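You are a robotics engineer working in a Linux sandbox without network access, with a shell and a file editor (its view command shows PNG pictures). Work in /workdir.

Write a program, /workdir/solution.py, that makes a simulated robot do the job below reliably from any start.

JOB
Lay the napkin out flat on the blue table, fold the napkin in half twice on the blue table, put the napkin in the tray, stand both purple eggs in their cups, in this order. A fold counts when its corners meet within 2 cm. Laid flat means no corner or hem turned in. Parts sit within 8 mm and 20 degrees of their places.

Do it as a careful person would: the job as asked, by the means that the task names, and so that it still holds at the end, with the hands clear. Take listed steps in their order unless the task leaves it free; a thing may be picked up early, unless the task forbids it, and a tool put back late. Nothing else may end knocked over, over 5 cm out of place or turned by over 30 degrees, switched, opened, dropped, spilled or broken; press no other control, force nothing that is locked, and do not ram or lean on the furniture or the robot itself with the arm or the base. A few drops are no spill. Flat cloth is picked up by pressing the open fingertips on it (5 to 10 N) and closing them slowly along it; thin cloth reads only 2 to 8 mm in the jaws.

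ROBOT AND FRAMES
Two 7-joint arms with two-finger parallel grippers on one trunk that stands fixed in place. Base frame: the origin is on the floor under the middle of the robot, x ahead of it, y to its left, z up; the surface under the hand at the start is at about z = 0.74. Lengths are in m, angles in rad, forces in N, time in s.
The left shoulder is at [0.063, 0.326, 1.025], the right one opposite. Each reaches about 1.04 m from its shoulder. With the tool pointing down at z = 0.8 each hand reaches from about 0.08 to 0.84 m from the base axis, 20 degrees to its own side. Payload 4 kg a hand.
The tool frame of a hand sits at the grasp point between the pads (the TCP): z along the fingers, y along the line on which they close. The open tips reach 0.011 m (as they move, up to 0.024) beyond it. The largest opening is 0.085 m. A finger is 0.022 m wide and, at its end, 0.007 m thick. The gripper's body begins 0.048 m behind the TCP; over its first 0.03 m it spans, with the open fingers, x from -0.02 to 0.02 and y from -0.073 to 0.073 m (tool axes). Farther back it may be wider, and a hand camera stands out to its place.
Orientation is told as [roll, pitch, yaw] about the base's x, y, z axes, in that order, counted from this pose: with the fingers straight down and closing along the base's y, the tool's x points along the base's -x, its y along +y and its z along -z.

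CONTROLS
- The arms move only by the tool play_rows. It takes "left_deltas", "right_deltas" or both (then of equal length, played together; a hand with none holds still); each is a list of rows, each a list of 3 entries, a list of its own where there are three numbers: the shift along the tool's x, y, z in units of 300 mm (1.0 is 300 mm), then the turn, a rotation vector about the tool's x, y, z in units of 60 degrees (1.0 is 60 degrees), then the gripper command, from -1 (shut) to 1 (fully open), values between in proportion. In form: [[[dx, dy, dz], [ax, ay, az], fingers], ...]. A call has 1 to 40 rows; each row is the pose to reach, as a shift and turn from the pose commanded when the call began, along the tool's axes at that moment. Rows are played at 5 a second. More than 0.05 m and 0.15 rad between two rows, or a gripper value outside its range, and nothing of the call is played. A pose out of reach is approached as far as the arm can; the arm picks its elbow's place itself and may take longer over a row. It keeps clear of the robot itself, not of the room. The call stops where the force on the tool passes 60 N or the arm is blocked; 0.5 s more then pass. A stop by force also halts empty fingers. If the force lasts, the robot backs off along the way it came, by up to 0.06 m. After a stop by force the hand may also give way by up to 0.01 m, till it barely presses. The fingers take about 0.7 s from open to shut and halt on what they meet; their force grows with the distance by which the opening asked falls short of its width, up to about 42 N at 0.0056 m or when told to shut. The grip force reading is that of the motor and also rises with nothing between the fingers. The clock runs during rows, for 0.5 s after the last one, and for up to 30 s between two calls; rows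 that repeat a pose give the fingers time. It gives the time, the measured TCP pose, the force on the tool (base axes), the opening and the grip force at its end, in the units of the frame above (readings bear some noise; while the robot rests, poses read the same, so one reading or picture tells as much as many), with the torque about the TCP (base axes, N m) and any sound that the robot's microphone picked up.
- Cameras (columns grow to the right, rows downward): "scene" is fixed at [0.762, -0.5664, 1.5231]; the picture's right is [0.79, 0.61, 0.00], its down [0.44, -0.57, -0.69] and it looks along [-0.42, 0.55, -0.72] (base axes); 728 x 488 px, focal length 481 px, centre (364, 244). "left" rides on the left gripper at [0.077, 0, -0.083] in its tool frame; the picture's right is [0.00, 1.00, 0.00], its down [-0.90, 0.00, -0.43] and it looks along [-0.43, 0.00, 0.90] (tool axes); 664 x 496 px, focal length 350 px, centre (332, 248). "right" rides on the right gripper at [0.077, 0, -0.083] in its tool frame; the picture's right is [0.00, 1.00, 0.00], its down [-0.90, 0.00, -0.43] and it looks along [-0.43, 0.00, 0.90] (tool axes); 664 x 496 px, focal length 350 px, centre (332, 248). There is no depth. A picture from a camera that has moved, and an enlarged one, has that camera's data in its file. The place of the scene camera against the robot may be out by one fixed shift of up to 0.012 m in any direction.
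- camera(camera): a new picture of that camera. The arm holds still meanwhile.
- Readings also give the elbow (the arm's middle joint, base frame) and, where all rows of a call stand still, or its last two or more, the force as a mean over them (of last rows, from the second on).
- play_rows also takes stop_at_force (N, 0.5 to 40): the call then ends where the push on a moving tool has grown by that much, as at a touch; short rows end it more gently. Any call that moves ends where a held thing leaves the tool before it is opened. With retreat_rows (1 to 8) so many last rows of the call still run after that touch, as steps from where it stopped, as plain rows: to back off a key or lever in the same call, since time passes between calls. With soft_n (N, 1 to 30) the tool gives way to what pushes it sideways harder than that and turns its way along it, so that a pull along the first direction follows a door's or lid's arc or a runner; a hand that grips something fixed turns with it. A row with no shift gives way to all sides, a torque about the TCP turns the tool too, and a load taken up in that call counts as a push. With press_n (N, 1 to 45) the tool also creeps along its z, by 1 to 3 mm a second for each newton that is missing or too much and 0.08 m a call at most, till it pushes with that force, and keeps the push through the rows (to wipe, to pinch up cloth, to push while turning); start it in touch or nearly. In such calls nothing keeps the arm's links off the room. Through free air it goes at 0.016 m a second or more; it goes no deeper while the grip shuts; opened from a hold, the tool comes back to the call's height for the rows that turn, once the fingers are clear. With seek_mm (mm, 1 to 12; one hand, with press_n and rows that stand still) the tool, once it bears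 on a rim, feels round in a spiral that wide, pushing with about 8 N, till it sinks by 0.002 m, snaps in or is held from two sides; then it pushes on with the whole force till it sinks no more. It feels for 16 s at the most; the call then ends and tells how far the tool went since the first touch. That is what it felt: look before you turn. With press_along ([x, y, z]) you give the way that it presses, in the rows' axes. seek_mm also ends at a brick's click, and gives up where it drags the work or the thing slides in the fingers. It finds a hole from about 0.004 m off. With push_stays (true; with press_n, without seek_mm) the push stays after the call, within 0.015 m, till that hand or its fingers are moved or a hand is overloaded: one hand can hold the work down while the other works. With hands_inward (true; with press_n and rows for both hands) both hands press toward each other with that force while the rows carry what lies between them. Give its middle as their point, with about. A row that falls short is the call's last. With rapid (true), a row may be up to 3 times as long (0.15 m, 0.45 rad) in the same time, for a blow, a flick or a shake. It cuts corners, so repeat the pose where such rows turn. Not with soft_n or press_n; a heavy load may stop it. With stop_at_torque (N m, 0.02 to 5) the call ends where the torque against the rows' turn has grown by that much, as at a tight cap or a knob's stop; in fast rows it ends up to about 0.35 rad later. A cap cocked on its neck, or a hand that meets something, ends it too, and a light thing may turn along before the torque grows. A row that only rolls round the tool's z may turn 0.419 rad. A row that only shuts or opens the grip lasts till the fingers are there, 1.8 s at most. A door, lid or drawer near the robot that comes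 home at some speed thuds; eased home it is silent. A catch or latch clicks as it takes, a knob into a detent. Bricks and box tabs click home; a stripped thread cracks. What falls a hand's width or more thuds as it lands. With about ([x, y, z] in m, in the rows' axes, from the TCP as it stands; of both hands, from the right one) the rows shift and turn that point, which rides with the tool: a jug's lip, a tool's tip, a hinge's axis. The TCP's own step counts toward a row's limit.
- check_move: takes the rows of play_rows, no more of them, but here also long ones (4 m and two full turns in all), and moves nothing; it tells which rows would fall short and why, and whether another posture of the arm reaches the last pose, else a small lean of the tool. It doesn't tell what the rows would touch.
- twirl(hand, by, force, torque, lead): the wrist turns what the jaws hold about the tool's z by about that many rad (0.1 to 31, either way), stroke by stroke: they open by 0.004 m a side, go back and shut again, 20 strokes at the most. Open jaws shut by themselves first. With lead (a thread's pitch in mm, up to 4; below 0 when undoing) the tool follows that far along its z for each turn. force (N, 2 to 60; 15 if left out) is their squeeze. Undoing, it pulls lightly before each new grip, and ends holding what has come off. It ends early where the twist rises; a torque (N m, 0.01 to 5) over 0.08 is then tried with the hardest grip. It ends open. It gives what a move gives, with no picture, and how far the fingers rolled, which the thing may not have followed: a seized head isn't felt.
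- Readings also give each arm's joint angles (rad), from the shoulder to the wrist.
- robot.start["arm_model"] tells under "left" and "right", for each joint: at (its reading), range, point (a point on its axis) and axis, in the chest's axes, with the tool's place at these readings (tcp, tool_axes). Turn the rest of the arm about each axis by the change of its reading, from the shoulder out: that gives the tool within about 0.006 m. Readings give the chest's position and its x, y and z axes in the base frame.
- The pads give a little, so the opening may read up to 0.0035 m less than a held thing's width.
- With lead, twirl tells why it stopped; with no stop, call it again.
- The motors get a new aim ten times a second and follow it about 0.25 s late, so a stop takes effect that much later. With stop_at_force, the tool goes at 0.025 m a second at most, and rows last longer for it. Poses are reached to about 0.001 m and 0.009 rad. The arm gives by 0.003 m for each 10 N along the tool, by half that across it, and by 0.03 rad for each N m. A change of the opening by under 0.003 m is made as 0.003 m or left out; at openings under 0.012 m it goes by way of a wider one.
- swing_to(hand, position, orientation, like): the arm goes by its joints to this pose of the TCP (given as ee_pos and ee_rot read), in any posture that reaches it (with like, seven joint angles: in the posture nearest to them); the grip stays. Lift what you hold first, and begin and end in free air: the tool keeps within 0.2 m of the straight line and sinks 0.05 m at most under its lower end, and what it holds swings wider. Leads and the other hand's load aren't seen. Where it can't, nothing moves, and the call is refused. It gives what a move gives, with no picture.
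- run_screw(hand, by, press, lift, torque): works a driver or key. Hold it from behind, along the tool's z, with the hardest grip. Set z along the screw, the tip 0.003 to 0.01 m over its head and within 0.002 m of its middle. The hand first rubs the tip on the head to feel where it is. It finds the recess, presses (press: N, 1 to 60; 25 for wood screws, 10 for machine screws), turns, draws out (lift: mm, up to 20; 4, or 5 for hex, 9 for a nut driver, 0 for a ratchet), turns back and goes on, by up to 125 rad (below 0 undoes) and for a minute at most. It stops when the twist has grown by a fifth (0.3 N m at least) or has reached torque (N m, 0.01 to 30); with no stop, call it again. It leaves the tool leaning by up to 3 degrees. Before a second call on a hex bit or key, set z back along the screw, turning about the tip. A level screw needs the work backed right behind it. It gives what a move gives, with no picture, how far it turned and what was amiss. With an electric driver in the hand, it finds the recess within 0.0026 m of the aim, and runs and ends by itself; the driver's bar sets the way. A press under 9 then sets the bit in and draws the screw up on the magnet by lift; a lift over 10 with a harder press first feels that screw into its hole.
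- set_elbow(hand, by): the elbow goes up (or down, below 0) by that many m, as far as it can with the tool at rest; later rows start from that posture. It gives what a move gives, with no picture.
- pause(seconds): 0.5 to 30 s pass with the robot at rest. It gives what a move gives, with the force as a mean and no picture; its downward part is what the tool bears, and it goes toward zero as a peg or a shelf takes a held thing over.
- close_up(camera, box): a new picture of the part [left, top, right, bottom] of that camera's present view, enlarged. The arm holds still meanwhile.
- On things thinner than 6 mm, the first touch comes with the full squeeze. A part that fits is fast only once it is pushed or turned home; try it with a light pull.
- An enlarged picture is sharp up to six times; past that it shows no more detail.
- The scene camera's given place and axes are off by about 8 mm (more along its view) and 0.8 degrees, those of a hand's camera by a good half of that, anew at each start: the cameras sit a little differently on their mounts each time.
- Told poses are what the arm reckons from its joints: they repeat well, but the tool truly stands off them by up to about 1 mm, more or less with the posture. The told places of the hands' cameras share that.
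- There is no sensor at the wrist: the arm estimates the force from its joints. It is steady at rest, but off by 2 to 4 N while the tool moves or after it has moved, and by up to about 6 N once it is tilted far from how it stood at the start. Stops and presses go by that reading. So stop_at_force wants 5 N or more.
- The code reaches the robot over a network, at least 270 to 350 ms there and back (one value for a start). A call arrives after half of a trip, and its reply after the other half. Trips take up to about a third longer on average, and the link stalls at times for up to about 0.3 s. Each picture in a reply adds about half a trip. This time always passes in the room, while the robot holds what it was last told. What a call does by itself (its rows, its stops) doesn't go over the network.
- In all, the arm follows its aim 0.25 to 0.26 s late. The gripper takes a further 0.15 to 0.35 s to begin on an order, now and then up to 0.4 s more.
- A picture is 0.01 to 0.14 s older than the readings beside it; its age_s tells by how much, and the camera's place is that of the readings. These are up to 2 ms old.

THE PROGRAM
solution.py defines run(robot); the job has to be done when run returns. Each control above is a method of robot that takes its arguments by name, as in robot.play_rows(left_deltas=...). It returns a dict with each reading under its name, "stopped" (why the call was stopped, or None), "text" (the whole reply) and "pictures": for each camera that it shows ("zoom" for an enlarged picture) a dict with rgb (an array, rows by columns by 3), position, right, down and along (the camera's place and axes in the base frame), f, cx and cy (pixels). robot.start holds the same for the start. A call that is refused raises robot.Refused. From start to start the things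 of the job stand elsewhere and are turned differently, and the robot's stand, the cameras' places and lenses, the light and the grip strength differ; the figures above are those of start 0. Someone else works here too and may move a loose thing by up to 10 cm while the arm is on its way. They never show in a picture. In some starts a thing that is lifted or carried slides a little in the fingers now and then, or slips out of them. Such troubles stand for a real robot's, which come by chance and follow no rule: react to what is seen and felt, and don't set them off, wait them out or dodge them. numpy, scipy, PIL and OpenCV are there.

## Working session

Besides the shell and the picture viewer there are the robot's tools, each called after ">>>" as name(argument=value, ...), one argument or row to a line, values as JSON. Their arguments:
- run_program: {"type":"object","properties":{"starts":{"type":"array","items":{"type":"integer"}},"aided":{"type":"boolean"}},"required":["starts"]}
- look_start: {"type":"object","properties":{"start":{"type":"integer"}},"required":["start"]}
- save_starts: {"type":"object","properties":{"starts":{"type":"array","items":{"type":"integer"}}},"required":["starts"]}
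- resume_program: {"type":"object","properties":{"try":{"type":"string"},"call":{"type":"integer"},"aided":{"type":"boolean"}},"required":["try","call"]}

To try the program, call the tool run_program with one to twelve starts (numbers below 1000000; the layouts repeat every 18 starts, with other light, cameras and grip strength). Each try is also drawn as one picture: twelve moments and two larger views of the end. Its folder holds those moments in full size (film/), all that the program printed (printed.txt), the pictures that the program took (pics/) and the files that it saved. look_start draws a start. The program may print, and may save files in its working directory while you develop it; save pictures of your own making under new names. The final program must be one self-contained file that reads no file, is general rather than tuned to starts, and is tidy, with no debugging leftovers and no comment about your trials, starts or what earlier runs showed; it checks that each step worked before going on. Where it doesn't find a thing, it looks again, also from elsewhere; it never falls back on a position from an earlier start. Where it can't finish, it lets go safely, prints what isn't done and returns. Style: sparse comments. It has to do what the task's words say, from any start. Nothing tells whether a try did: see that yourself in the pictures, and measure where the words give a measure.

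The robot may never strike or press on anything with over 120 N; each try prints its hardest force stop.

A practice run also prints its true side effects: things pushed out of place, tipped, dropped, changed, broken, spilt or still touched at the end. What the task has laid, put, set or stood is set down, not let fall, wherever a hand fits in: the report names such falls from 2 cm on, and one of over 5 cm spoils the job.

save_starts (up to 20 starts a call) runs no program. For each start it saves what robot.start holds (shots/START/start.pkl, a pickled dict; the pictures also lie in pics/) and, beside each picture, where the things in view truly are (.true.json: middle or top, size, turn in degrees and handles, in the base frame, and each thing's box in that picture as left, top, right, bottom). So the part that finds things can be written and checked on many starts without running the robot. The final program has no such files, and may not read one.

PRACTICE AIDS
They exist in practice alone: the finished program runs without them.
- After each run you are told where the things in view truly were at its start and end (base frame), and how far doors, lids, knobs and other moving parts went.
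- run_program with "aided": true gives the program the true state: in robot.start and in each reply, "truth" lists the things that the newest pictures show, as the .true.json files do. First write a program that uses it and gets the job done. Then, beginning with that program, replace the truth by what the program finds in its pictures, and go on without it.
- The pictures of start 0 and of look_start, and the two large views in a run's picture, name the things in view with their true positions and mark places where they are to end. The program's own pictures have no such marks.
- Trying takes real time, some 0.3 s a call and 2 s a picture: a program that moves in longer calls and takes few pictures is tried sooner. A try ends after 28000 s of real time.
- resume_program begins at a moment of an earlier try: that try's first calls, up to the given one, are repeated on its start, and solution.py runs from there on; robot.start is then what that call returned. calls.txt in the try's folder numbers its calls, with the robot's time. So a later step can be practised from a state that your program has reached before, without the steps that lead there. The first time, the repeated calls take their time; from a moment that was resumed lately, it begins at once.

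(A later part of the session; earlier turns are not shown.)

```bash
cd /workdir/dev; cat vis.py
```

```text
def project(pic, pts):
    d = np.asarray(pts, float) - pic["position"]
    w = np.maximum(d @ pic["along"], 1e-6)
    return np.stack([d @ pic["right"] / w * pic["f"] + pic["cx"] - 0.5,
                     d @ pic["down"] / w * pic["f"] + pic["cy"] - 0.5], -1)


def onto(pic, uv, z):
    u, v = (np.asarray(uv, float) + 0.5 - [pic["cx"], pic["cy"]]).T / pic["f"]
    ray = np.multiply.outer(u, pic["right"]) + np.multiply.outer(v, pic["down"]) + pic["along"]
    return pic["position"][:2] + ray[..., :2] * (z - pic["position"][2]) / ray[..., 2:]


def corrected(pic, mount):
    told = np.stack([pic["right"], pic["down"], pic["along"]], 1)
    right, down, along = (told @ Rot.from_rotvec(mount[:3]).as_matrix()).T
    return dict(pic, position=pic["position"] + told @ mount[3:], right=right, down=down, along=along)


class Plan:
    """A hand camera's picture laid onto a level plane; rows run along x, columns along y."""

    def __init__(self, pic, lo, hi, z, res=0.001):
        self.lo, self.res = np.array(lo, float), res
        self.grid = np.stack(np.meshgrid(np.arange(lo[0], hi[0], res), np.arange(lo[1], hi[1], res), indexing="ij"), -1)
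        u, v = project(pic, np.insert(self.grid, 2, z, -1)).astype(np.float32).transpose(2, 0, 1)
        self.rgb = cv2.remap(pic["rgb"], u, v, cv2.INTER_LINEAR).astype(np.float32)
        rows, cols = pic["rgb"].shape[:2]
        fingers = np.interp(abs(u - pic["cx"]) / pic["f"], *FINGERS) if pic.get("open", True) else 0.05
        self.seen = (u > 0) & (v > 0) & (u < cols - 1) & (v < rows - 1) & ((v - pic["cy"]) / pic["f"] < fingers)
        r, _, b = cv2.GaussianBlur(self.rgb, (0, 0), 0.7).transpose(2, 0, 1)
        self.warm = (r - b) / (r + b + 8)

    def xy(self, rc):
        return self.lo + np.asarray(rc, float) * self.res

    def at(self, img, xy):
        rc = ((np.asarray(xy) - self.lo) / self.res).astype(np.float32).reshape(1, -1, 2)
        return cv2.remap(img.astype(np.float32), rc[..., 1], rc[..., 0], cv2.INTER_LINEAR).reshape(np.shape(xy)[:-1])

    def disc(self, across):
        n = int(across / self.res) | 1
        return cv2.getStructuringElement(cv2.MORPH_ELLIPSE, (n, n))

    def opened(self, mask, across):
        return cv2.morphologyEx(mask.astype(np.uint8), cv2.MORPH_OPEN, self.disc(across)) > 0

    def blobs(self, mask, least):
        n, labels, stats, _ = cv2.connectedComponentsWithStats(mask.astype(np.uint8))
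        return [labels == i for i in sorted(range(1, n), key=lambda i: -stats[i, 4]) if stats[i, 4] * self.res ** 2 > least]


def find_tray(pic):
    """Middle of the tray and the direction of its long side."""
    plan = Plan(pic, (0.1, -0.6), (0.9, 0.3), RIM, 0.002)
    wood = plan.seen & (plan.warm > 0.15) & (plan.rgb[..., 0] > plan.rgb[..., 1])
    for blob in plan.blobs(plan.opened(wood, 0.03), 0.04):
        box = cv2.boxPoints(cv2.minAreaRect(plan.grid[blob].astype(np.float32))).astype(float)
        short, long = sorted((box[1] - box[0], box[2] - box[1]), key=np.linalg.norm)
        if dist([np.linalg.norm(long), np.linalg.norm(short)], TRAY) < 0.03:
            return box.mean(0), unit(long) * np.sign(long[0])
    return None


def find_rims(pic, near, within):
    """Middles of what look like cups' rims, the plainest first."""
    plan = Plan(pic, near - within - 0.07, near + within + 0.07, CUP_TOP)
    blue = np.log(cv2.GaussianBlur(plan.rgb[..., 2], (0, 0), 0.8) + 10)

    def ring(way, r):
        return np.roll(blue, tuple(np.rint(-way * r / plan.res).astype(int)), (0, 1))

    def exact(middle):
        radii = CUP_R + np.arange(-0.003, 0.003, 0.0001)
        ridge = sum(w * plan.at(blue, middle + WAYS[:, None] * (radii + d)[:, None]) for w, d in ((2, 0), (-1, 0.003), (-1, -0.003)))
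        rim = middle + WAYS * radii[ridge.argmax(1), None]
        return optimize.least_squares(lambda c: np.linalg.norm(rim - c[:2], axis=1) - c[2], [*middle, CUP_R],
                                      loss="soft_l1", f_scale=0.0003).x[:2]

    score = sum(np.clip(ring(w, CUP_R) - np.maximum(ring(w, CUP_R - 0.004), ring(w, CUP_R + 0.004)), -0.05, 0.1) for w in WAYS) / 32
    score[cv2.erode(plan.seen.astype(np.uint8), plan.disc(0.056), borderValue=0) == 0] = 0
    peaks = np.argwhere((score == ndimage.maximum_filter(score, 15)) & (score > 0.015))
    return [exact(plan.xy(p)) for p in sorted(peaks, key=lambda p: -score[tuple(p)])[:6]]


def find_cups(pic, near, within, eggs=()):
    """Middles of the two cups, the left one first; a cup may be hidden under one of the eggs."""
    places = find_rims(pic, near, within) + [egg[:2] for egg in eggs]
    pairs = (np.array([p, q]) for i, p in enumerate(places) for q in places[:i] if abs(dist(p, q) - CUP_GAP) < 0.006)
    return next((pair[np.argsort(-pair[:, 1])] for pair in pairs), None)


def calibrate(views):
    """Mount errors of the hand cameras from views (hand, picture, the cups in it); also the cups and the misfit."""
    pixels = [project(pic, np.insert(cups, 2, CUP_TOP, 1)) for _, pic, cups in views]

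    def misfit(x):
        mount, cups = dict(zip(HANDS, x[:12].reshape(2, 6))), x[12:].reshape(2, 2)
        off = [onto(corrected(pic, mount[h]), uv, CUP_TOP) - cups for (h, pic, _), uv in zip(views, pixels)]
        return np.concatenate([np.ravel([(d.mean(0) / 0.001, (d[0] - d[1]) / 0.0004) for d in off]),
                               x[:12] / np.tile([0.015] * 3 + [0.008] * 3, 2)])

    fit = optimize.least_squares(misfit, np.r_[np.zeros(12), views[-1][2].ravel()], loss="soft_l1", x_scale=0.01)
    return dict(zip(HANDS, fit.x[:12].reshape(2, 6))), fit.x[12:].reshape(2, 2), abs(fit.fun[:-12]).max()


def fit_line(pts):
    middle = pts.mean(0)
    _, s, axes = np.linalg.svd(pts - middle, full_matrices=False)
    return middle, axes[0], s[1] / math.sqrt(len(pts))


Corner = namedtuple("Corner", "p a b kind match")


class Cloth:
    """The napkin's outline in a plan, anticlockwise, a point to the millimetre."""

    def __init__(self, plan, mask, known):
        self.plan, self.mask = plan, mask
        self.area = mask.sum() * plan.res ** 2
        self.middle = plan.grid[mask].mean(0)
        line = max(cv2.findContours(mask.astype(np.uint8), cv2.RETR_EXTERNAL, cv2.CHAIN_APPROX_NONE)[0], key=len)
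        line = ndimage.gaussian_filter1d(plan.xy(line[:, 0, ::-1]), 1.0, axis=0, mode="wrap")
        line = np.vstack([line, line[:1]])
        run = np.r_[0, np.cumsum(np.linalg.norm(np.diff(line, axis=0), axis=1))]
        line = np.stack([np.interp(np.arange(0, run[-1], 0.001), run, k) for k in line.T], -1)
        self.line = line if cross(line, np.roll(line, -1, 0)).sum() > 0 else line[::-1]
        self.true = plan.at(cv2.erode(known.astype(np.uint8), plan.disc(0.008), borderValue=0), self.line) > 0.99
        self.whole = self.true.mean() > 0.995

    def index(self, p):
        return int(np.linalg.norm(self.line - p, axis=1).argmin())

    def gap(self, p):
        return dist(self.line[self.index(p)], p)

    def edge(self, p):
        """The place on the outline nearest to p, and the way inward from it."""
        part = self.line.take(self.index(p) + np.arange(-13, 14), axis=0, mode="wrap")
        return part.mean(0), perp(unit(part[-8:].mean(0) - part[:8].mean(0)))

    def weave(self, p, a, b, n):
        """How well n by n checks start at this corner, and how many of its two hem stripes are yellow."""
        g = (np.arange(3 * n) + 0.5) / 3
        best = (-1, 0)
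        for scale in (0.92, 1.0, 1.1):
            v = self.plan.at(self.plan.warm, p + scale * CHECK * (g[:, None, None] * a + g[:, None] * b))
            for i, j in ((0, 0), (0, 1), (1, 0), (1, 1)):
                model = np.array([0, 0.33, 1])[((g.astype(int) + i) % 2)[:, None] + (g.astype(int) + j) % 2]
                best = max(best, (float(unit((v - v.mean()).ravel()) @ unit((model - model.mean()).ravel())), i + j))
        return best

    def points(self):
        """The outline's pointed places, the likeliest true corners first."""
        c, n = self.line, len(self.line)
        a, b = np.roll(c, -14, 0) - c, np.roll(c, 14, 0) - c
        turn = np.arctan2(cross(a, b), (a * b).sum(1)) % (2 * PI)
        found = []
        for i in np.flatnonzero((turn == ndimage.minimum_filter1d(turn, 21, mode="wrap")) & (turn < 2.3)):
            sides = [(i + s * np.arange(3, 26)) % n for s in (1, -1)]
            (m, a, bend_a), (k, b, bend_b) = (fit_line(c[s]) for s in sides)
            a, b = a * np.sign(a @ (m - c[i])), b * np.sign(b @ (k - c[i]))
            if cross(a, b) > 0.5 and self.true[sides].all():
                p = m + a * cross(k - m, b) / cross(a, b)
                (small, kind), (large, same) = self.weave(p, a, b, 2), self.weave(p, a, b, 3)
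                self.raw = getattr(self, "raw", []) + [(p, kind, small, large * (kind == same), a @ b, max(bend_a, bend_b), dist(p, c[i]))]  #D
                faults = 0.6 * max(abs(a @ b) - 0.2, 0) + 200 * max(bend_a, bend_b, 0.0006) - 0.12 + 60 * max(dist(p, c[i]) - 0.003, 0)
                found.append(Corner(p, a, b, kind, 0.7 * small + 0.3 * large * (kind == same) - faults))
        return sorted(found, key=lambda k: -k.match)

    def frame(self):
        """The four corners of the outline's straight sides, anticlockwise."""
        box = cv2.boxPoints(cv2.minAreaRect(self.line.astype(np.float32))).astype(float)
        box = box if cross(box[1] - box[0], box[2] - box[1]) > 0 else box[::-1]
        sides = []
        for p, q in zip(box, np.roll(box, -1, 0)):
            along, depth = (self.line - p) @ unit(q - p), (self.line - p) @ perp(unit(q - p))
            part = self.line[(along > 0.03) & (along < dist(p, q) - 0.03) & (depth < 0.05)]
            for _ in range(3):
                middle, way, _ = fit_line(part)
                part = part[(part - middle) @ perp(way) * np.sign(way @ (q - p)) < 0.005]
            sides.append((middle, way))
        return np.array([m + a * cross(k - m, b) / cross(a, b) for (m, a), (k, b) in zip(sides, sides[-1:] + sides)])

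    def flat(self, share, side, blunt, dent):
        """Whether it shows that share of a square, with no shorter side, no blunter corner and no deeper dent."""
        if self.area < share * SIDE ** 2:
            return False
        frame = self.frame()
        sides = np.roll(frame, -1, 0) - frame
        within = np.min([(self.line - p) @ perp(unit(s)) for p, s in zip(frame, sides)], 0)
        log("  square", float(self.area / SIDE ** 2), float(np.linalg.norm(sides, axis=1).min()), [round(1000 * self.gap(p)) for p in frame], float(within.max()))  #D
        return np.linalg.norm(sides, axis=1).min() > side and max(map(self.gap, frame)) < blunt and within.max() < dent


def find_cloth(plan, known, near=None):
    """The checked cloth among the warm-coloured patches of the known part of the plan."""
    known = known & plan.seen
    if known.mean() < 0.1:
        return None
    table = np.percentile(plan.warm[known], 10)
    checks = abs(plan.warm - cv2.blur(plan.warm, plan.disc(0.03).shape)) > 0.08
    yellow = (plan.rgb[..., 1] > 1.4 * plan.rgb[..., 2]) & (plan.rgb[..., 0] > plan.rgb[..., 1])
    blobs = plan.blobs(plan.opened(known & (plan.warm > table + 0.17), 0.003), 0.001)
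    blobs = [b for b in blobs if checks[b].mean() > 0.2 and yellow[b].mean() > 0.08]
    if near is not None:
        blobs.sort(key=lambda b: np.linalg.norm(plan.grid[b] - near, axis=1).min())
    return Cloth(plan, ndimage.binary_fill_holes(blobs[0]), known) if blobs else None


Egg = namedtuple("Egg", "middle axis")


def find_eggs(pic, z=CUP_TOP):
    """For each egg its rough middle, taken to be that high, and its outline as the normals of planes that touch it."""
    r, g, b = cv2.GaussianBlur(pic["rgb"].astype(np.float32), (0, 0), 1.0).transpose(2, 0, 1)
    purple = cv2.morphologyEx((np.minimum(r, b) > 1.1 * g + 2).astype(np.uint8), cv2.MORPH_OPEN, np.ones((5, 5)))
    for line in cv2.findContours(purple, cv2.RETR_EXTERNAL, cv2.CHAIN_APPROX_NONE)[0]:
        extent = ((line[:, 0] + 0.5 - [pic["cx"], pic["cy"]]) @ WAYS.T).max(0) + 0.3
        normals = np.c_[WAYS, -extent / pic["f"]] @ np.array([pic["right"], pic["down"], pic["along"]])
        normals /= np.linalg.norm(normals, axis=1, keepdims=True)
        ray = np.linalg.lstsq(normals, np.full(len(WAYS), -0.023), rcond=None)[0]
        scale = (z - pic["position"][2]) / ray[2]
        if 0.7 < scale < 1.35:
            yield pic["position"] + ray * scale, normals[normals[:, 2] > -0.25]


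def fit_egg(views, near):
    """The egg, its axis toward the pointed end, that fits the views (camera's place, outline); None if none does."""
    if len(views) < 2:
        return None
    normals, offsets = np.vstack([n for _, n in views]), np.concatenate([n @ (eye - near) for eye, n in views])

    def misfit(x):
        u = normals @ unit(x[3:])
        bulge = np.sqrt(EGG_R ** 2 * (1 - u * u) + (EGG_L * u) ** 2) - EGG_POINT * u * (1 - u * u)
        return np.r_[normals @ x[:3] + 1000 * (bulge - offsets), np.linalg.norm(x[3:]) - 1]

    fits = [optimize.least_squares(misfit, [0, 0, 0, *axis], loss="soft_l1", f_scale=0.3)
            for axis in (UP, *map(v3, WAYS[::8]), *(unit(v3(way, 1)) for way in WAYS[4::8]))]
    best = min(fits, key=lambda fit: (fit.x[5] < -0.4, fit.cost))
    axis = unit(best.x[3:])
    log("  fit", len(views), near + best.x[:3] / 1000, axis, float(np.median(abs(best.fun))))  #D
    return Egg(near + best.x[:3] / 1000, axis) if np.median(abs(best.fun)) < 1 else None
```

```bash
cd /workdir/dev; cat job.py
```

```text
class GiveUp(Exception):
    pass


Grip = namedtuple("Grip", "pose inward turn")
Hold = namedtuple("Hold", "p inward corner slant")
SIGN = {"left": 1, "right": -1}
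OTHER = {"left": "right", "right": "left"}
CLOTH_Z = TABLE + 0.001
HELD = 0.0008
BITE = (-0.006, 0.037)
INSET = 0.03
SLANT = 1.0


def on_table(hand, p):
    """The pose within reach, leaning if it can so that both fingertips stay level."""
    level = in_reach(hand, p, heading(p.yaw))
    return grounded(level if level and np.linalg.norm(level.lean) < 0.8 else reachable(hand, p))


def awkward(p):
    """How ill the pose suits a pinch: by its lean, by uneven fingertips and by a low camera."""
    return (2 * max(np.linalg.norm(p.lean) - 0.3, 0) + 30 * max(abs(p.rot[2, 1]) - 0.07, 0)
            + 200 * max(0.05 - (p.rot @ EYE)[2], 0))


def grip_at(hand, point, inward, bite=BITE, then=None):
    """A pinch with the fingers that far inward of the point, and room in the wrist to face another way then."""
    tip = v3(point + inward * np.mean(bite), CLOTH_Z)
    turn = 0 if then is None else np.clip(wrap(angle(then) - angle(inward)), -1.7, 1.7)
    p = on_table(hand, pose(tip, fit_yaw(hand, tip, angle(inward) - PI / 2, turn), bite[1] - bite[0]))
    return Grip(p.but(lean=p.lean - 0.04 * inward * (sum(bite) > 0)), inward, turn)


def room(poses):
    """The gap between the two hands, each taken as a few balls."""
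    balls = [[(p.back(d).tip, r) for d, r in ((0.03, 0.035), (0.1, 0.055), (0.17, 0.05), (0.25, 0.06), (0.33, 0.07))]
             + [(p.tip + p.rot @ EYE, 0.04)] for p in poses.values()]
    return min(dist(p, q) - r - s for p, r in balls[0] for q, s in balls[1]) if len(balls) == 2 else 1


def outward(hand, hold, way):
    """Which way the held edge faces once the napkin is laid."""
    return heading(hold.slant) * (way, SIGN[hand])


def spread_grips(holds, way):
    return {h: grip_at(h, k.p, k.inward, then=-outward(h, k, way)) for h, k in holds.items()}


def hem_stretches(cloth):
    """Stretches of the outline, anticlockwise, that may be one hem: worth, length, and the holds at either end."""
    line, n = cloth.line, len(cloth.line)
    hull = cv2.convexHull(line.astype(np.float32))
    dents = np.array([cv2.pointPolygonTest(hull, p, True) for p in line.tolist()])

    def smooth(i, run):
        return -40 * dents.take(i + np.arange(run), mode="wrap").max()

    def plain(i):
        return [Hold(*cloth.edge(line[i % n]), None, 0)]

    def by(k, lead, side):
        across = unit(lead + side)
        return [Hold(*cloth.edge(k.p + INSET * lead), k.p, 0), Hold(*cloth.edge(k.p + INSET * side), k.p, PI / 2),
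                Hold(k.p + INSET * across, across, k.p, PI / 4)]

    corners = [k for k in cloth.points() if k.match > 0.6]
    for k in corners:
        i = cloth.index(k.p)
        yield 1.5 + smooth(i, 270), 0.23, by(k, k.a, k.b), plain(i + 270)
        yield 1.5 + smooth(i - 270, 270), 0.23, plain(i - 270), by(k, k.b, k.a)
        for m in corners:
            run = (cloth.index(m.p) - i) % n
            if abs(k.kind - m.kind) == 1 or 320 < run < 1100 * dist(k.p, m.p) < 400:
                yield 3 if 250 < run < 420 else 1.5, SIDE - 2 * INSET, by(k, k.a, k.b), by(m, m.b, m.a)
    if cloth.area > 0.8 * SIDE ** 2:
        frame = cloth.frame()
        for p, q in zip(frame, np.roll(frame, -1, 0)):
            ends = [[Hold(*cloth.edge(r), None, 0)] for r in (p + INSET * unit(q - p), q - INSET * unit(q - p))]
            yield 2.9 - 20 * (cloth.gap(p) + cloth.gap(q)), min(dist(ends[0][0].p, ends[1][0].p), SIDE - 2 * INSET), *ends
    for i in range(0, n, 40):
        yield smooth(i, 240), 0.22, plain(i), plain(i + 240)


def best_holds(cloth, spent, clear):
    """Where the hands should take the napkin, how far apart to draw them, and whether to lay it along x or against it."""
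    options = []
    for worth, span, firsts, seconds in hem_stretches(cloth):
        for first, second, way in itertools.product(firsts, seconds, (1, -1)):
            holds = dict(zip(HANDS, (second, first)[::way]))
            chord, (dx, dy) = dist(first.p, second.p), holds["left"].p - holds["right"].p
            if dy < (0.03 if dx < 0 else 0.1) or not all(cloth.true[cloth.index(k.p)] and clear(k.p) for k in holds.values()):
                continue
            poses = {h: g.pose for h, g in spread_grips(holds, way).items()}
            score = worth + 4 * chord - abs(dx) - 0.5 * (bool(first.slant) + bool(second.slant)) - sum(map(awkward, poses.values()))
            score -= 0.8 * sum(dist(holds["left"].p, p) + dist(holds["right"].p, q) < 0.1 for p, q in spent)
            if room(poses) > 0.01:
                options.append((score, holds, max(span - 0.005, min(chord, 0.26)) - 0.018 * (bool(first.slant) + bool(second.slant)), way))
    return max(options, key=lambda option: option[0])[1:] if options else None


class Job:
    def __init__(self, robot):
        self.arms = Arms(robot)

    # Looking

    def survey(self):
        """Finds the tray and the cups, and from the cups how the hand cameras really sit."""
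        A = self.arms
        first = A.robot.start["pictures"]["right"]
        A.swing("right", pose([0.45, -0.28, 1.02], PI, OPEN))
        A.swing("left", pose([0.45, 0.26, 1.02], PI, OPEN))
        for aim in ((0.48, -0.18), (0.58, -0.18), (0.38, -0.18), (0.48, -0.35), (0.48, 0.0)):
            A.travel({"right": aimed("right", v3(aim, RIM), 0.68, lean=(-0.3, 0))})
            wide = A.shot("right")
            tray = find_tray(wide)
            cups = tray and find_cups(wide, tray[0], 0.15)
            if cups is not None:
                break
        else:
            raise GiveUp("the tray with the cups was not found")
        for _ in range(3):
            views = []
            for hand in ("right", "left"):
                if hand == "left":
                    A.travel({"right": pose([0.4, cups[0, 1] - 0.4, 1.0], PI - 0.5, OPEN)})
                straight = angle(cups[0] - SHOULDER[hand][:2]) + PI
                for far, turn, aside in ((0.45, 0, 0.13), (0.45, 0, -0.13), (0.4, 1.2, 0), (0.2, 1.2, 0), (0.2, -1.2, 0), (0.4, -1.2, 0)):
                    yaw = straight + turn
                    A.travel({hand: aimed(hand, v3(cups.mean(0) + aside * perp(heading(yaw)), CUP_TOP), far, yaw)})
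                    pic = A.shot(hand)
                    seen = find_cups(pic, cups.mean(0), 0.04)
                    log("cups", hand, far, seen)  #D
                    if seen is not None:
                        views.append((hand, pic, seen))
            A.travel({"left": pose([0.45, cups[0, 1] + 0.4, 1.05], PI, OPEN)})
            if all(sum(v[0] == h for v in views) >= 4 for h in HANDS):
                mount, cups, misfit = calibrate(views)
                log("calib", A.reply["time"], mount["left"], mount["right"], cups, float(misfit))  #D
                if misfit < 5:
                    break
        else:
            raise GiveUp("the hand cameras could not be checked on the cups")
        A.mount, self.cups = mount, cups
        self.tray, self.tray_way = find_tray(corrected(wide, mount["right"])) or tray
        log("tray", self.tray, self.tray_way)  #D
        self.edge = self.tray[0] - 0.195
        self.site = np.array([max(self.edge + 0.04, 0.31) + SIDE / 2, self.tray[1] + 0.38])

    def over_tray(self, xy, margin):
        off = xy - self.tray
        return (abs(off @ self.tray_way) < TRAY[0] / 2 + margin) & (abs(off @ perp(self.tray_way)) < TRAY[1] / 2 + margin)

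    def cloth_in(self, pic, lo, hi, near=None):
        plan = Plan(pic, lo, hi, CLOTH_Z)
        x, y = plan.grid.transpose(2, 0, 1)
        return find_cloth(plan, ~self.over_tray(plan.grid, 0.016) & (x > self.edge + 0.005) & (y < self.tray[1] + 0.735), near)

    def rest(self, hand):
        y = self.site[1] + (0.35 if hand == "left" else -0.42)
        return pose([0.42, y, 1.0], fit_yaw(hand, [0.42, y], PI, 0, 2 * PI), OPEN)

    def overview(self, aim=None, hand="left", busy=False):
        """The whole napkin from above; with busy, the other hand stays where it is."""
        A = self.arms
        aim, cloth = self.site if aim is None else aim, None
        for elsewhere in ((0.15, 0), (0, 0.2), (0, -0.2), (-0.1, 0)):
            goals = {hand: aimed(hand, v3(aim, TABLE), 0.66, lean=(-0.3, 0))}
            A.travel(goals if busy else {**goals, OTHER[hand]: self.rest(OTHER[hand])})
            cloth = self.cloth_in(A.shot(hand), aim - 0.35, aim + 0.35)
            report("overview", A, cloth)  #D
            if cloth and (cloth.whole or busy or dist(cloth.middle, aim) < 0.03):
                break
            aim = cloth.middle if cloth else self.site + elsewhere
        if not cloth:
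            raise GiveUp("the napkin was not found")
        return cloth

    def close_looks(self, grips, points):
        """The napkin round each point, seen from just over the grip there."""
        A = self.arms
        views = {h: aimed(h, v3(p, TABLE), 0.21, grips[h].pose.yaw, grips[h].pose.lean) for h, p in points.items()}
        if room(views) < 0.01:
            views = {h: g.pose.back(0.12).but(width=OPEN) for h, g in grips.items()}
        A.travel(views)
        return {h: self.cloth_in(A.shot(h), p - 0.09, p + 0.09, p) for h, p in points.items()}

    def confirmed(self, holds, grips):
        """The holds as they look from close by, or None if the napkin is no longer there."""
        fresh = {}
        for h, cloth in self.close_looks(grips, {h: k.p + 0.01 * k.inward for h, k in holds.items()}).items():
            k = holds[h]
            if not cloth or cloth.gap(k.p if k.corner is None else k.corner) > 0.025:
                return None
            same = [c.p - k.corner for c in cloth.points() if k.corner is not None and dist(c.p, k.corner) < 0.02 and c.match > 0.6]
            p = k.p + sum(same[:1])
            fresh[h] = k._replace(p=p if k.slant else cloth.edge(p)[0])
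        return fresh

    # Handling cloth

    def pinch(self, grips, tries, thick=(HELD, 0.02), step=0.006, press=7):
        """Presses the open fingertips down and shuts them; tells whether all hold cloth.

        Each try says how much deeper the inner finger goes, and how far the outer one does the closing alone."""
        A = self.arms
        todo = grips
        for k, (deeper, sweep) in enumerate(tries):
            poses = {h: g.pose.moved(v3(g.inward) * deeper / 2).but(width=g.pose.width + deeper) for h, g in todo.items()}
            if k:
                self.stroke({h: -tries[k - 1][1] * g.inward for h, g in todo.items()}, max(p.width for p in poses.values()))
            if not A.travel({h: p.back(0.04) for h, p in poses.items()}, ({h: p.back(0.005) for h, p in poses.items()}, 0.03), height=0.78):
                return False
            now = dict(A.at)
            wide = max(p.width for p in poses.values())
            parts = [1] * 4 + list(np.linspace(1, 0.015 / wide, round(wide / step) - 1)) + [0] * 3
            A.play([{h: now[h].but(width=now[h].width * f).moved(v3(g.inward) * sweep * now[h].width / 2 * (1 - f)) for h, g in todo.items()}
                    for f in parts], press_n=press)
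            log("  pinch", A.reply["time"], [(h, np.round(A.at[h].lean, 2).tolist(), round(A.at[h].yaw, 2), A.width(h)) for h in todo])  #D
            todo = {h: g for h, g in grips.items() if not thick[0] < A.width(h) < thick[1]}
            if not todo:
                return True
        return False

    def holding(self, hands=HANDS):
        return all(HELD < self.arms.width(h) < 0.02 for h in hands)

    def carry(self, *legs, **kw):
        """Goes through the legs, also after one hand has lost the cloth; tells whether all hands still hold it."""
        A = self.arms
        hands = list(legs[0][0])
        rows = A.route(*legs)
        for _ in range(4):
            if A.play(rows, **kw) or "left the tool" not in (A.reply["stopped"] or ""):
                break
            log("  lost", [A.width(h) for h in hands])  #D
            if all(A.width(h) < HELD for h in hands):
                break
            i = min(range(len(rows)), key=lambda i: dist(rows[i][hands[0]].tip, A.at[hands[0]].tip))
            rows = between(A.at, rows[i]) + rows[i + 1:]
        return not A.reply["stopped"] and self.holding(hands)

    def let_go(self, hands=HANDS, width=0.05):
        A = self.arms
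        if any(A.at[h].tip[2] > 0.78 and self.holding([h]) for h in hands):
            A.go(({h: reachable(h, A.at[h].but(tip=v3(A.at[h].tip, 0.765))) for h in hands}, 0.025))
        now = {h: A.at[h].but(width=max(width, A.at[h].width)) for h in hands}
        A.play([now] * 3 + between(now, {h: p.back(0.06) for h, p in now.items()}, 0.025))

    def stroke(self, ways, width=OPEN):
        """Presses the shut fingers down and opens them: one stays, the other strokes the cloth the given way."""
        now = dict(self.arms.at)
        self.arms.play([{h: now[h].but(width=width * f).moved(v3(way) * width / 2 * f) for h, way in ways.items()}
                        for f in [0] * 4 + list(np.linspace(0.15, 1, 9)) + [1]], press_n=6)

    def sweep(self, starts, way):
        """Sets the fingers down shut at the starts and sweeps from there, with the moving finger a little raised."""
        A = self.arms
        starts = {h: p.but(lean=p.lean - 0.03 * way) for h, p in starts.items()}
        A.go(({h: A.at[h].but(tip=v3(A.at[h].tip, TABLE + 0.045)) for h in starts}, 0.02),
             ({h: p.moved(0.04 * UP) for h, p in starts.items()}, 0.02, 5), (starts, 0.015))
        self.stroke({h: way for h in starts})
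        self.let_go()

    # Laying flat

    def spread(self, holds, grips, span, way, turn_over):
        """Hangs the napkin from both hands and lays it down, trailing, along x or against it."""
        A = self.arms
        forward = -way if turn_over else way
        end = self.site[0] + forward * (SIDE / 2 - BITE[1])

        def at(back, z):
            row = {h: pose([end - forward * back, self.site[1] + SIGN[h] * span / 2, z], g.pose.yaw + g.turn, 0) for h, g in grips.items()}
            return {h: on_table(h, p) if z < 0.8 else reachable(h, p) for h, p in row.items()}

        while room(at(0.25, 1.13)) < 0.01:
            span += 0.01
        top = at(0.39, 1.085)
        lift = [({h: reachable(h, A.at[h].moved(0.06 * UP)) for h in HANDS}, 0.02), (at(0.25, 1.13), 0.04), (top, 0.02), (top, 1, 5)]
        lay = [(at(0.37, 1.07), 0.025), (at(0.27, 1.035), 0.025), (at(0.025, 0.765), 0.025), (at(0, TABLE + 0.004), 0.012)]
        held = self.carry(*lift, *lay)
        if held and turn_over:
            A.play([{h: A.at[h].but(width=OPEN) for h in HANDS}] * 3)
            self.sweep(at(0.03, TABLE + 0.004), np.array([forward, 0]))
        elif held:
            self.stroke({h: outward(h, k, way) for h, k in holds.items()}, 0.06)
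        log("  laid", A.reply["time"], way, span, held, turn_over)  #D

    def at_corners(self, cloth):
        """For the near and for the far pair of corners, the ways inward and a function for poses on them."""
        frame = cloth.frame()
        first = min(range(4), key=lambda i: frame[i] @ (1, -1))
        for pair in ((first, first + 1), (first - 1, first - 2)):
            corners = {h: frame[i % 4] for h, i in zip(HANDS, pair)}
            inward = {h: unit(cloth.middle - p) for h, p in corners.items()}
            yield inward, lambda within, z: {h: on_table(h, pose(v3(p + inward[h] * within, TABLE + z), fit_yaw(h, p, angle(inward[h]) + PI / 2), 0))
                                             for h, p in corners.items()}

    def stroke_corners(self, cloth):
        for inward, at in self.at_corners(cloth):
            self.arms.travel(at(0.092, 0.04), (at(0.092, 0.004), 0.015), height=0.79)
            self.stroke({h: -way for h, way in inward.items()})
            self.arms.go({h: self.arms.at[h].back(0.045) for h in HANDS})

    def press_corners(self, cloth):
        A = self.arms
        for _, at in self.at_corners(cloth):
            A.travel(at(0.065, 0.03), (at(0.045, 0.007), 0.012), (at(0.014, 0.004), 0.008), height=0.79)
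            A.play([dict(A.at)] * 5, press_n=6)
            A.go({h: A.at[h].back(0.05) for h in HANDS})

    def flatten(self):
        """Gives the four corners of the napkin once it lies flat."""
        A = self.arms
        aim, spent, turn_over = self.site + (0.06, 0), [], False
        for _ in range(12):
            cloth = self.overview(aim)
            aim, stroked = None, cloth.flat(0.88, 0.3, 0.042, 0.045) and not cloth.flat(0.965, 0.338, 0.008, 0.008)
            if stroked:
                self.stroke_corners(cloth)
                TAG[0] = "stroked"  #D
                cloth = self.overview()
            if cloth.flat(0.93, 0.325, 0.016, 0.018):
                self.press_corners(cloth)
                TAG[0] = "pressed"  #D
                cloth = self.overview()
                if cloth.flat(0.965, 0.338, 0.0105, 0.012):
                    return cloth.frame()
            if A.reply["time"] > VAR.get("limit", 1e9):  #D
                raise GiveUp("time")  #D
            choice = best_holds(cloth, spent, lambda p: not self.over_tray(p, 0.03))
            if not choice:
                raise GiveUp("no hold")
            holds, span, way = choice
            # What the strokes have not opened is tucked under.
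            turn_over = stroked and not turn_over and not any(k.slant for k in holds.values()) and max(map(cloth.gap, cloth.frame())) > 0.0105
            TAG[0] = f"w{way}" + "T" * int(turn_over)  #D
            log("CYCLE", TAG[0], span, *[x for k in holds.values() for x in (k.p, "-CDS"[(k.corner is not None) + round(k.slant / (PI / 4))])])  #D
            spent.append([k.p for k in holds.values()])
            holds = self.confirmed(holds, spread_grips(holds, way))
            if holds:
                grips = spread_grips(holds, way)
                if self.pinch(grips, [(0, 1), (0.02, 0), (0.035, 0)]):
                    self.spread(holds, grips, span, way, turn_over)
                    spent = [[A.at[h].tip[:2] for h in HANDS]]
                self.let_go()
        raise GiveUp("the napkin would not lie flat")

    # Folding

    def fold(self, grips, turn, trail, thick):
        """Lifts the napkin by its middle line, so that it hangs doubled, turns it and lays it down with the hems trailing."""
        A = self.arms
        along = grips["right"].inward  #D
        hung("start", A, along, np.mean([g.pose.tip[:2] for g in grips.values()], 0))  #D
        if not self.pinch(grips, [(0, 0), (0, 0)], thick, press=VAR.get("press", 7)):
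            self.let_go()
            return False
        hung("pinched", A, along)  #D
        held = dict(A.at)
        start, pleat = np.mean([p.tip[:2] for p in held.values()], 0), grips["left"].pose.width / 2
        goal, high = self.site + (0.02, -0.02) - trail * (SIDE / 4 - pleat), 0.195 - 0.75 * pleat

        def at(middle, z, part=1.0):
            spin = Rot.from_rotvec(UP * turn * part)
            return {h: reachable(h, p.but(tip=spin.apply(p.tip - v3(start, TABLE)) * (0.993, 0.993, 1) + v3(middle, TABLE + z), yaw=p.yaw + turn * part,
                                          lean=spin.apply(v3(p.lean))[:2] * (turn == 0))) for h, p in held.items()}

        over = goal + trail * 0.25
        if self.carry((at(start, high + 0.015, 0), 0.025), *[(at(start + (over - start) * t, high + 0.015, t), 0.025) for t in (0.25, 0.5, 0.75, 1)],
                      (at(over, high), 1, 2), (at(over, high), 1, 6)):
            hung("hangs", A, trail)  #D
            # A brisk start makes the hems land trailing, so that they cannot tuck under.
            A.play([at(goal + trail * d, z) for d, z in ((0.15, high - 0.028), (0.07, high - 0.085), (0.035, 0.045), (0.02, 0.025), (0, 0.01))], rapid=True)
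            hung("laid", A, trail)  #D
        if A.reply["stopped"] or not self.holding():
            self.let_go()
            return False
        now = {h: A.at[h].but(width=0.03) for h in HANDS}
        A.play([now] * 4 + between(now, {h: p.moved(v3(-trail * (pleat + 0.015))) for h, p in now.items()}, 0.015))
        self.let_go()
        hung("free", A, trail)  #D
        return True

    def fold_once(self, square):
        left = max(range(4), key=lambda i: square[i][1] + square[i - 1][1])
        grips = {}
        for h, i in (("left", left), ("right", left - 2)):
            hem, along = (square[i] + square[i - 1]) / 2, unit(square[i] - square[i - 1])
            grips[h] = grip_at(h, hem + 0.018 * perp(along), along, (-0.025, 0.025), heading(angle(along) + SLANT))
        turn = PI / 2 + SLANT - angle(grips["left"].pose.tip - grips["right"].pose.tip)
        return self.fold(grips, turn, heading(SLANT), (HELD, 0.005))

    def fold_twice(self, frame):
        left = max((i for i in range(4) if dist(frame[i], frame[i - 1]) > 0.26), key=lambda i: frame[i][1] + frame[i - 1][1])
        grips = {}
        for h, i, inset, lean in (("left", left, 0.028, 0.08), ("right", left - 2, VAR.get("inset", 0.016), 0.27)):
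            along = unit(frame[i] - frame[i - 1])
            tip = v3((frame[i] + frame[i - 1]) / 2 + inset * perp(along), CLOTH_Z)
            p = pose(tip, fit_yaw(h, tip, angle(perp(along) * SIGN[h]), 0, 2 * PI), VAR.get("wide", OPEN), -lean * perp(along))
            grips[h] = Grip(grounded(reachable(h, p)), along, 0)
        return along if self.fold(grips, 0, -along, (HELD, 0.02)) else None
```

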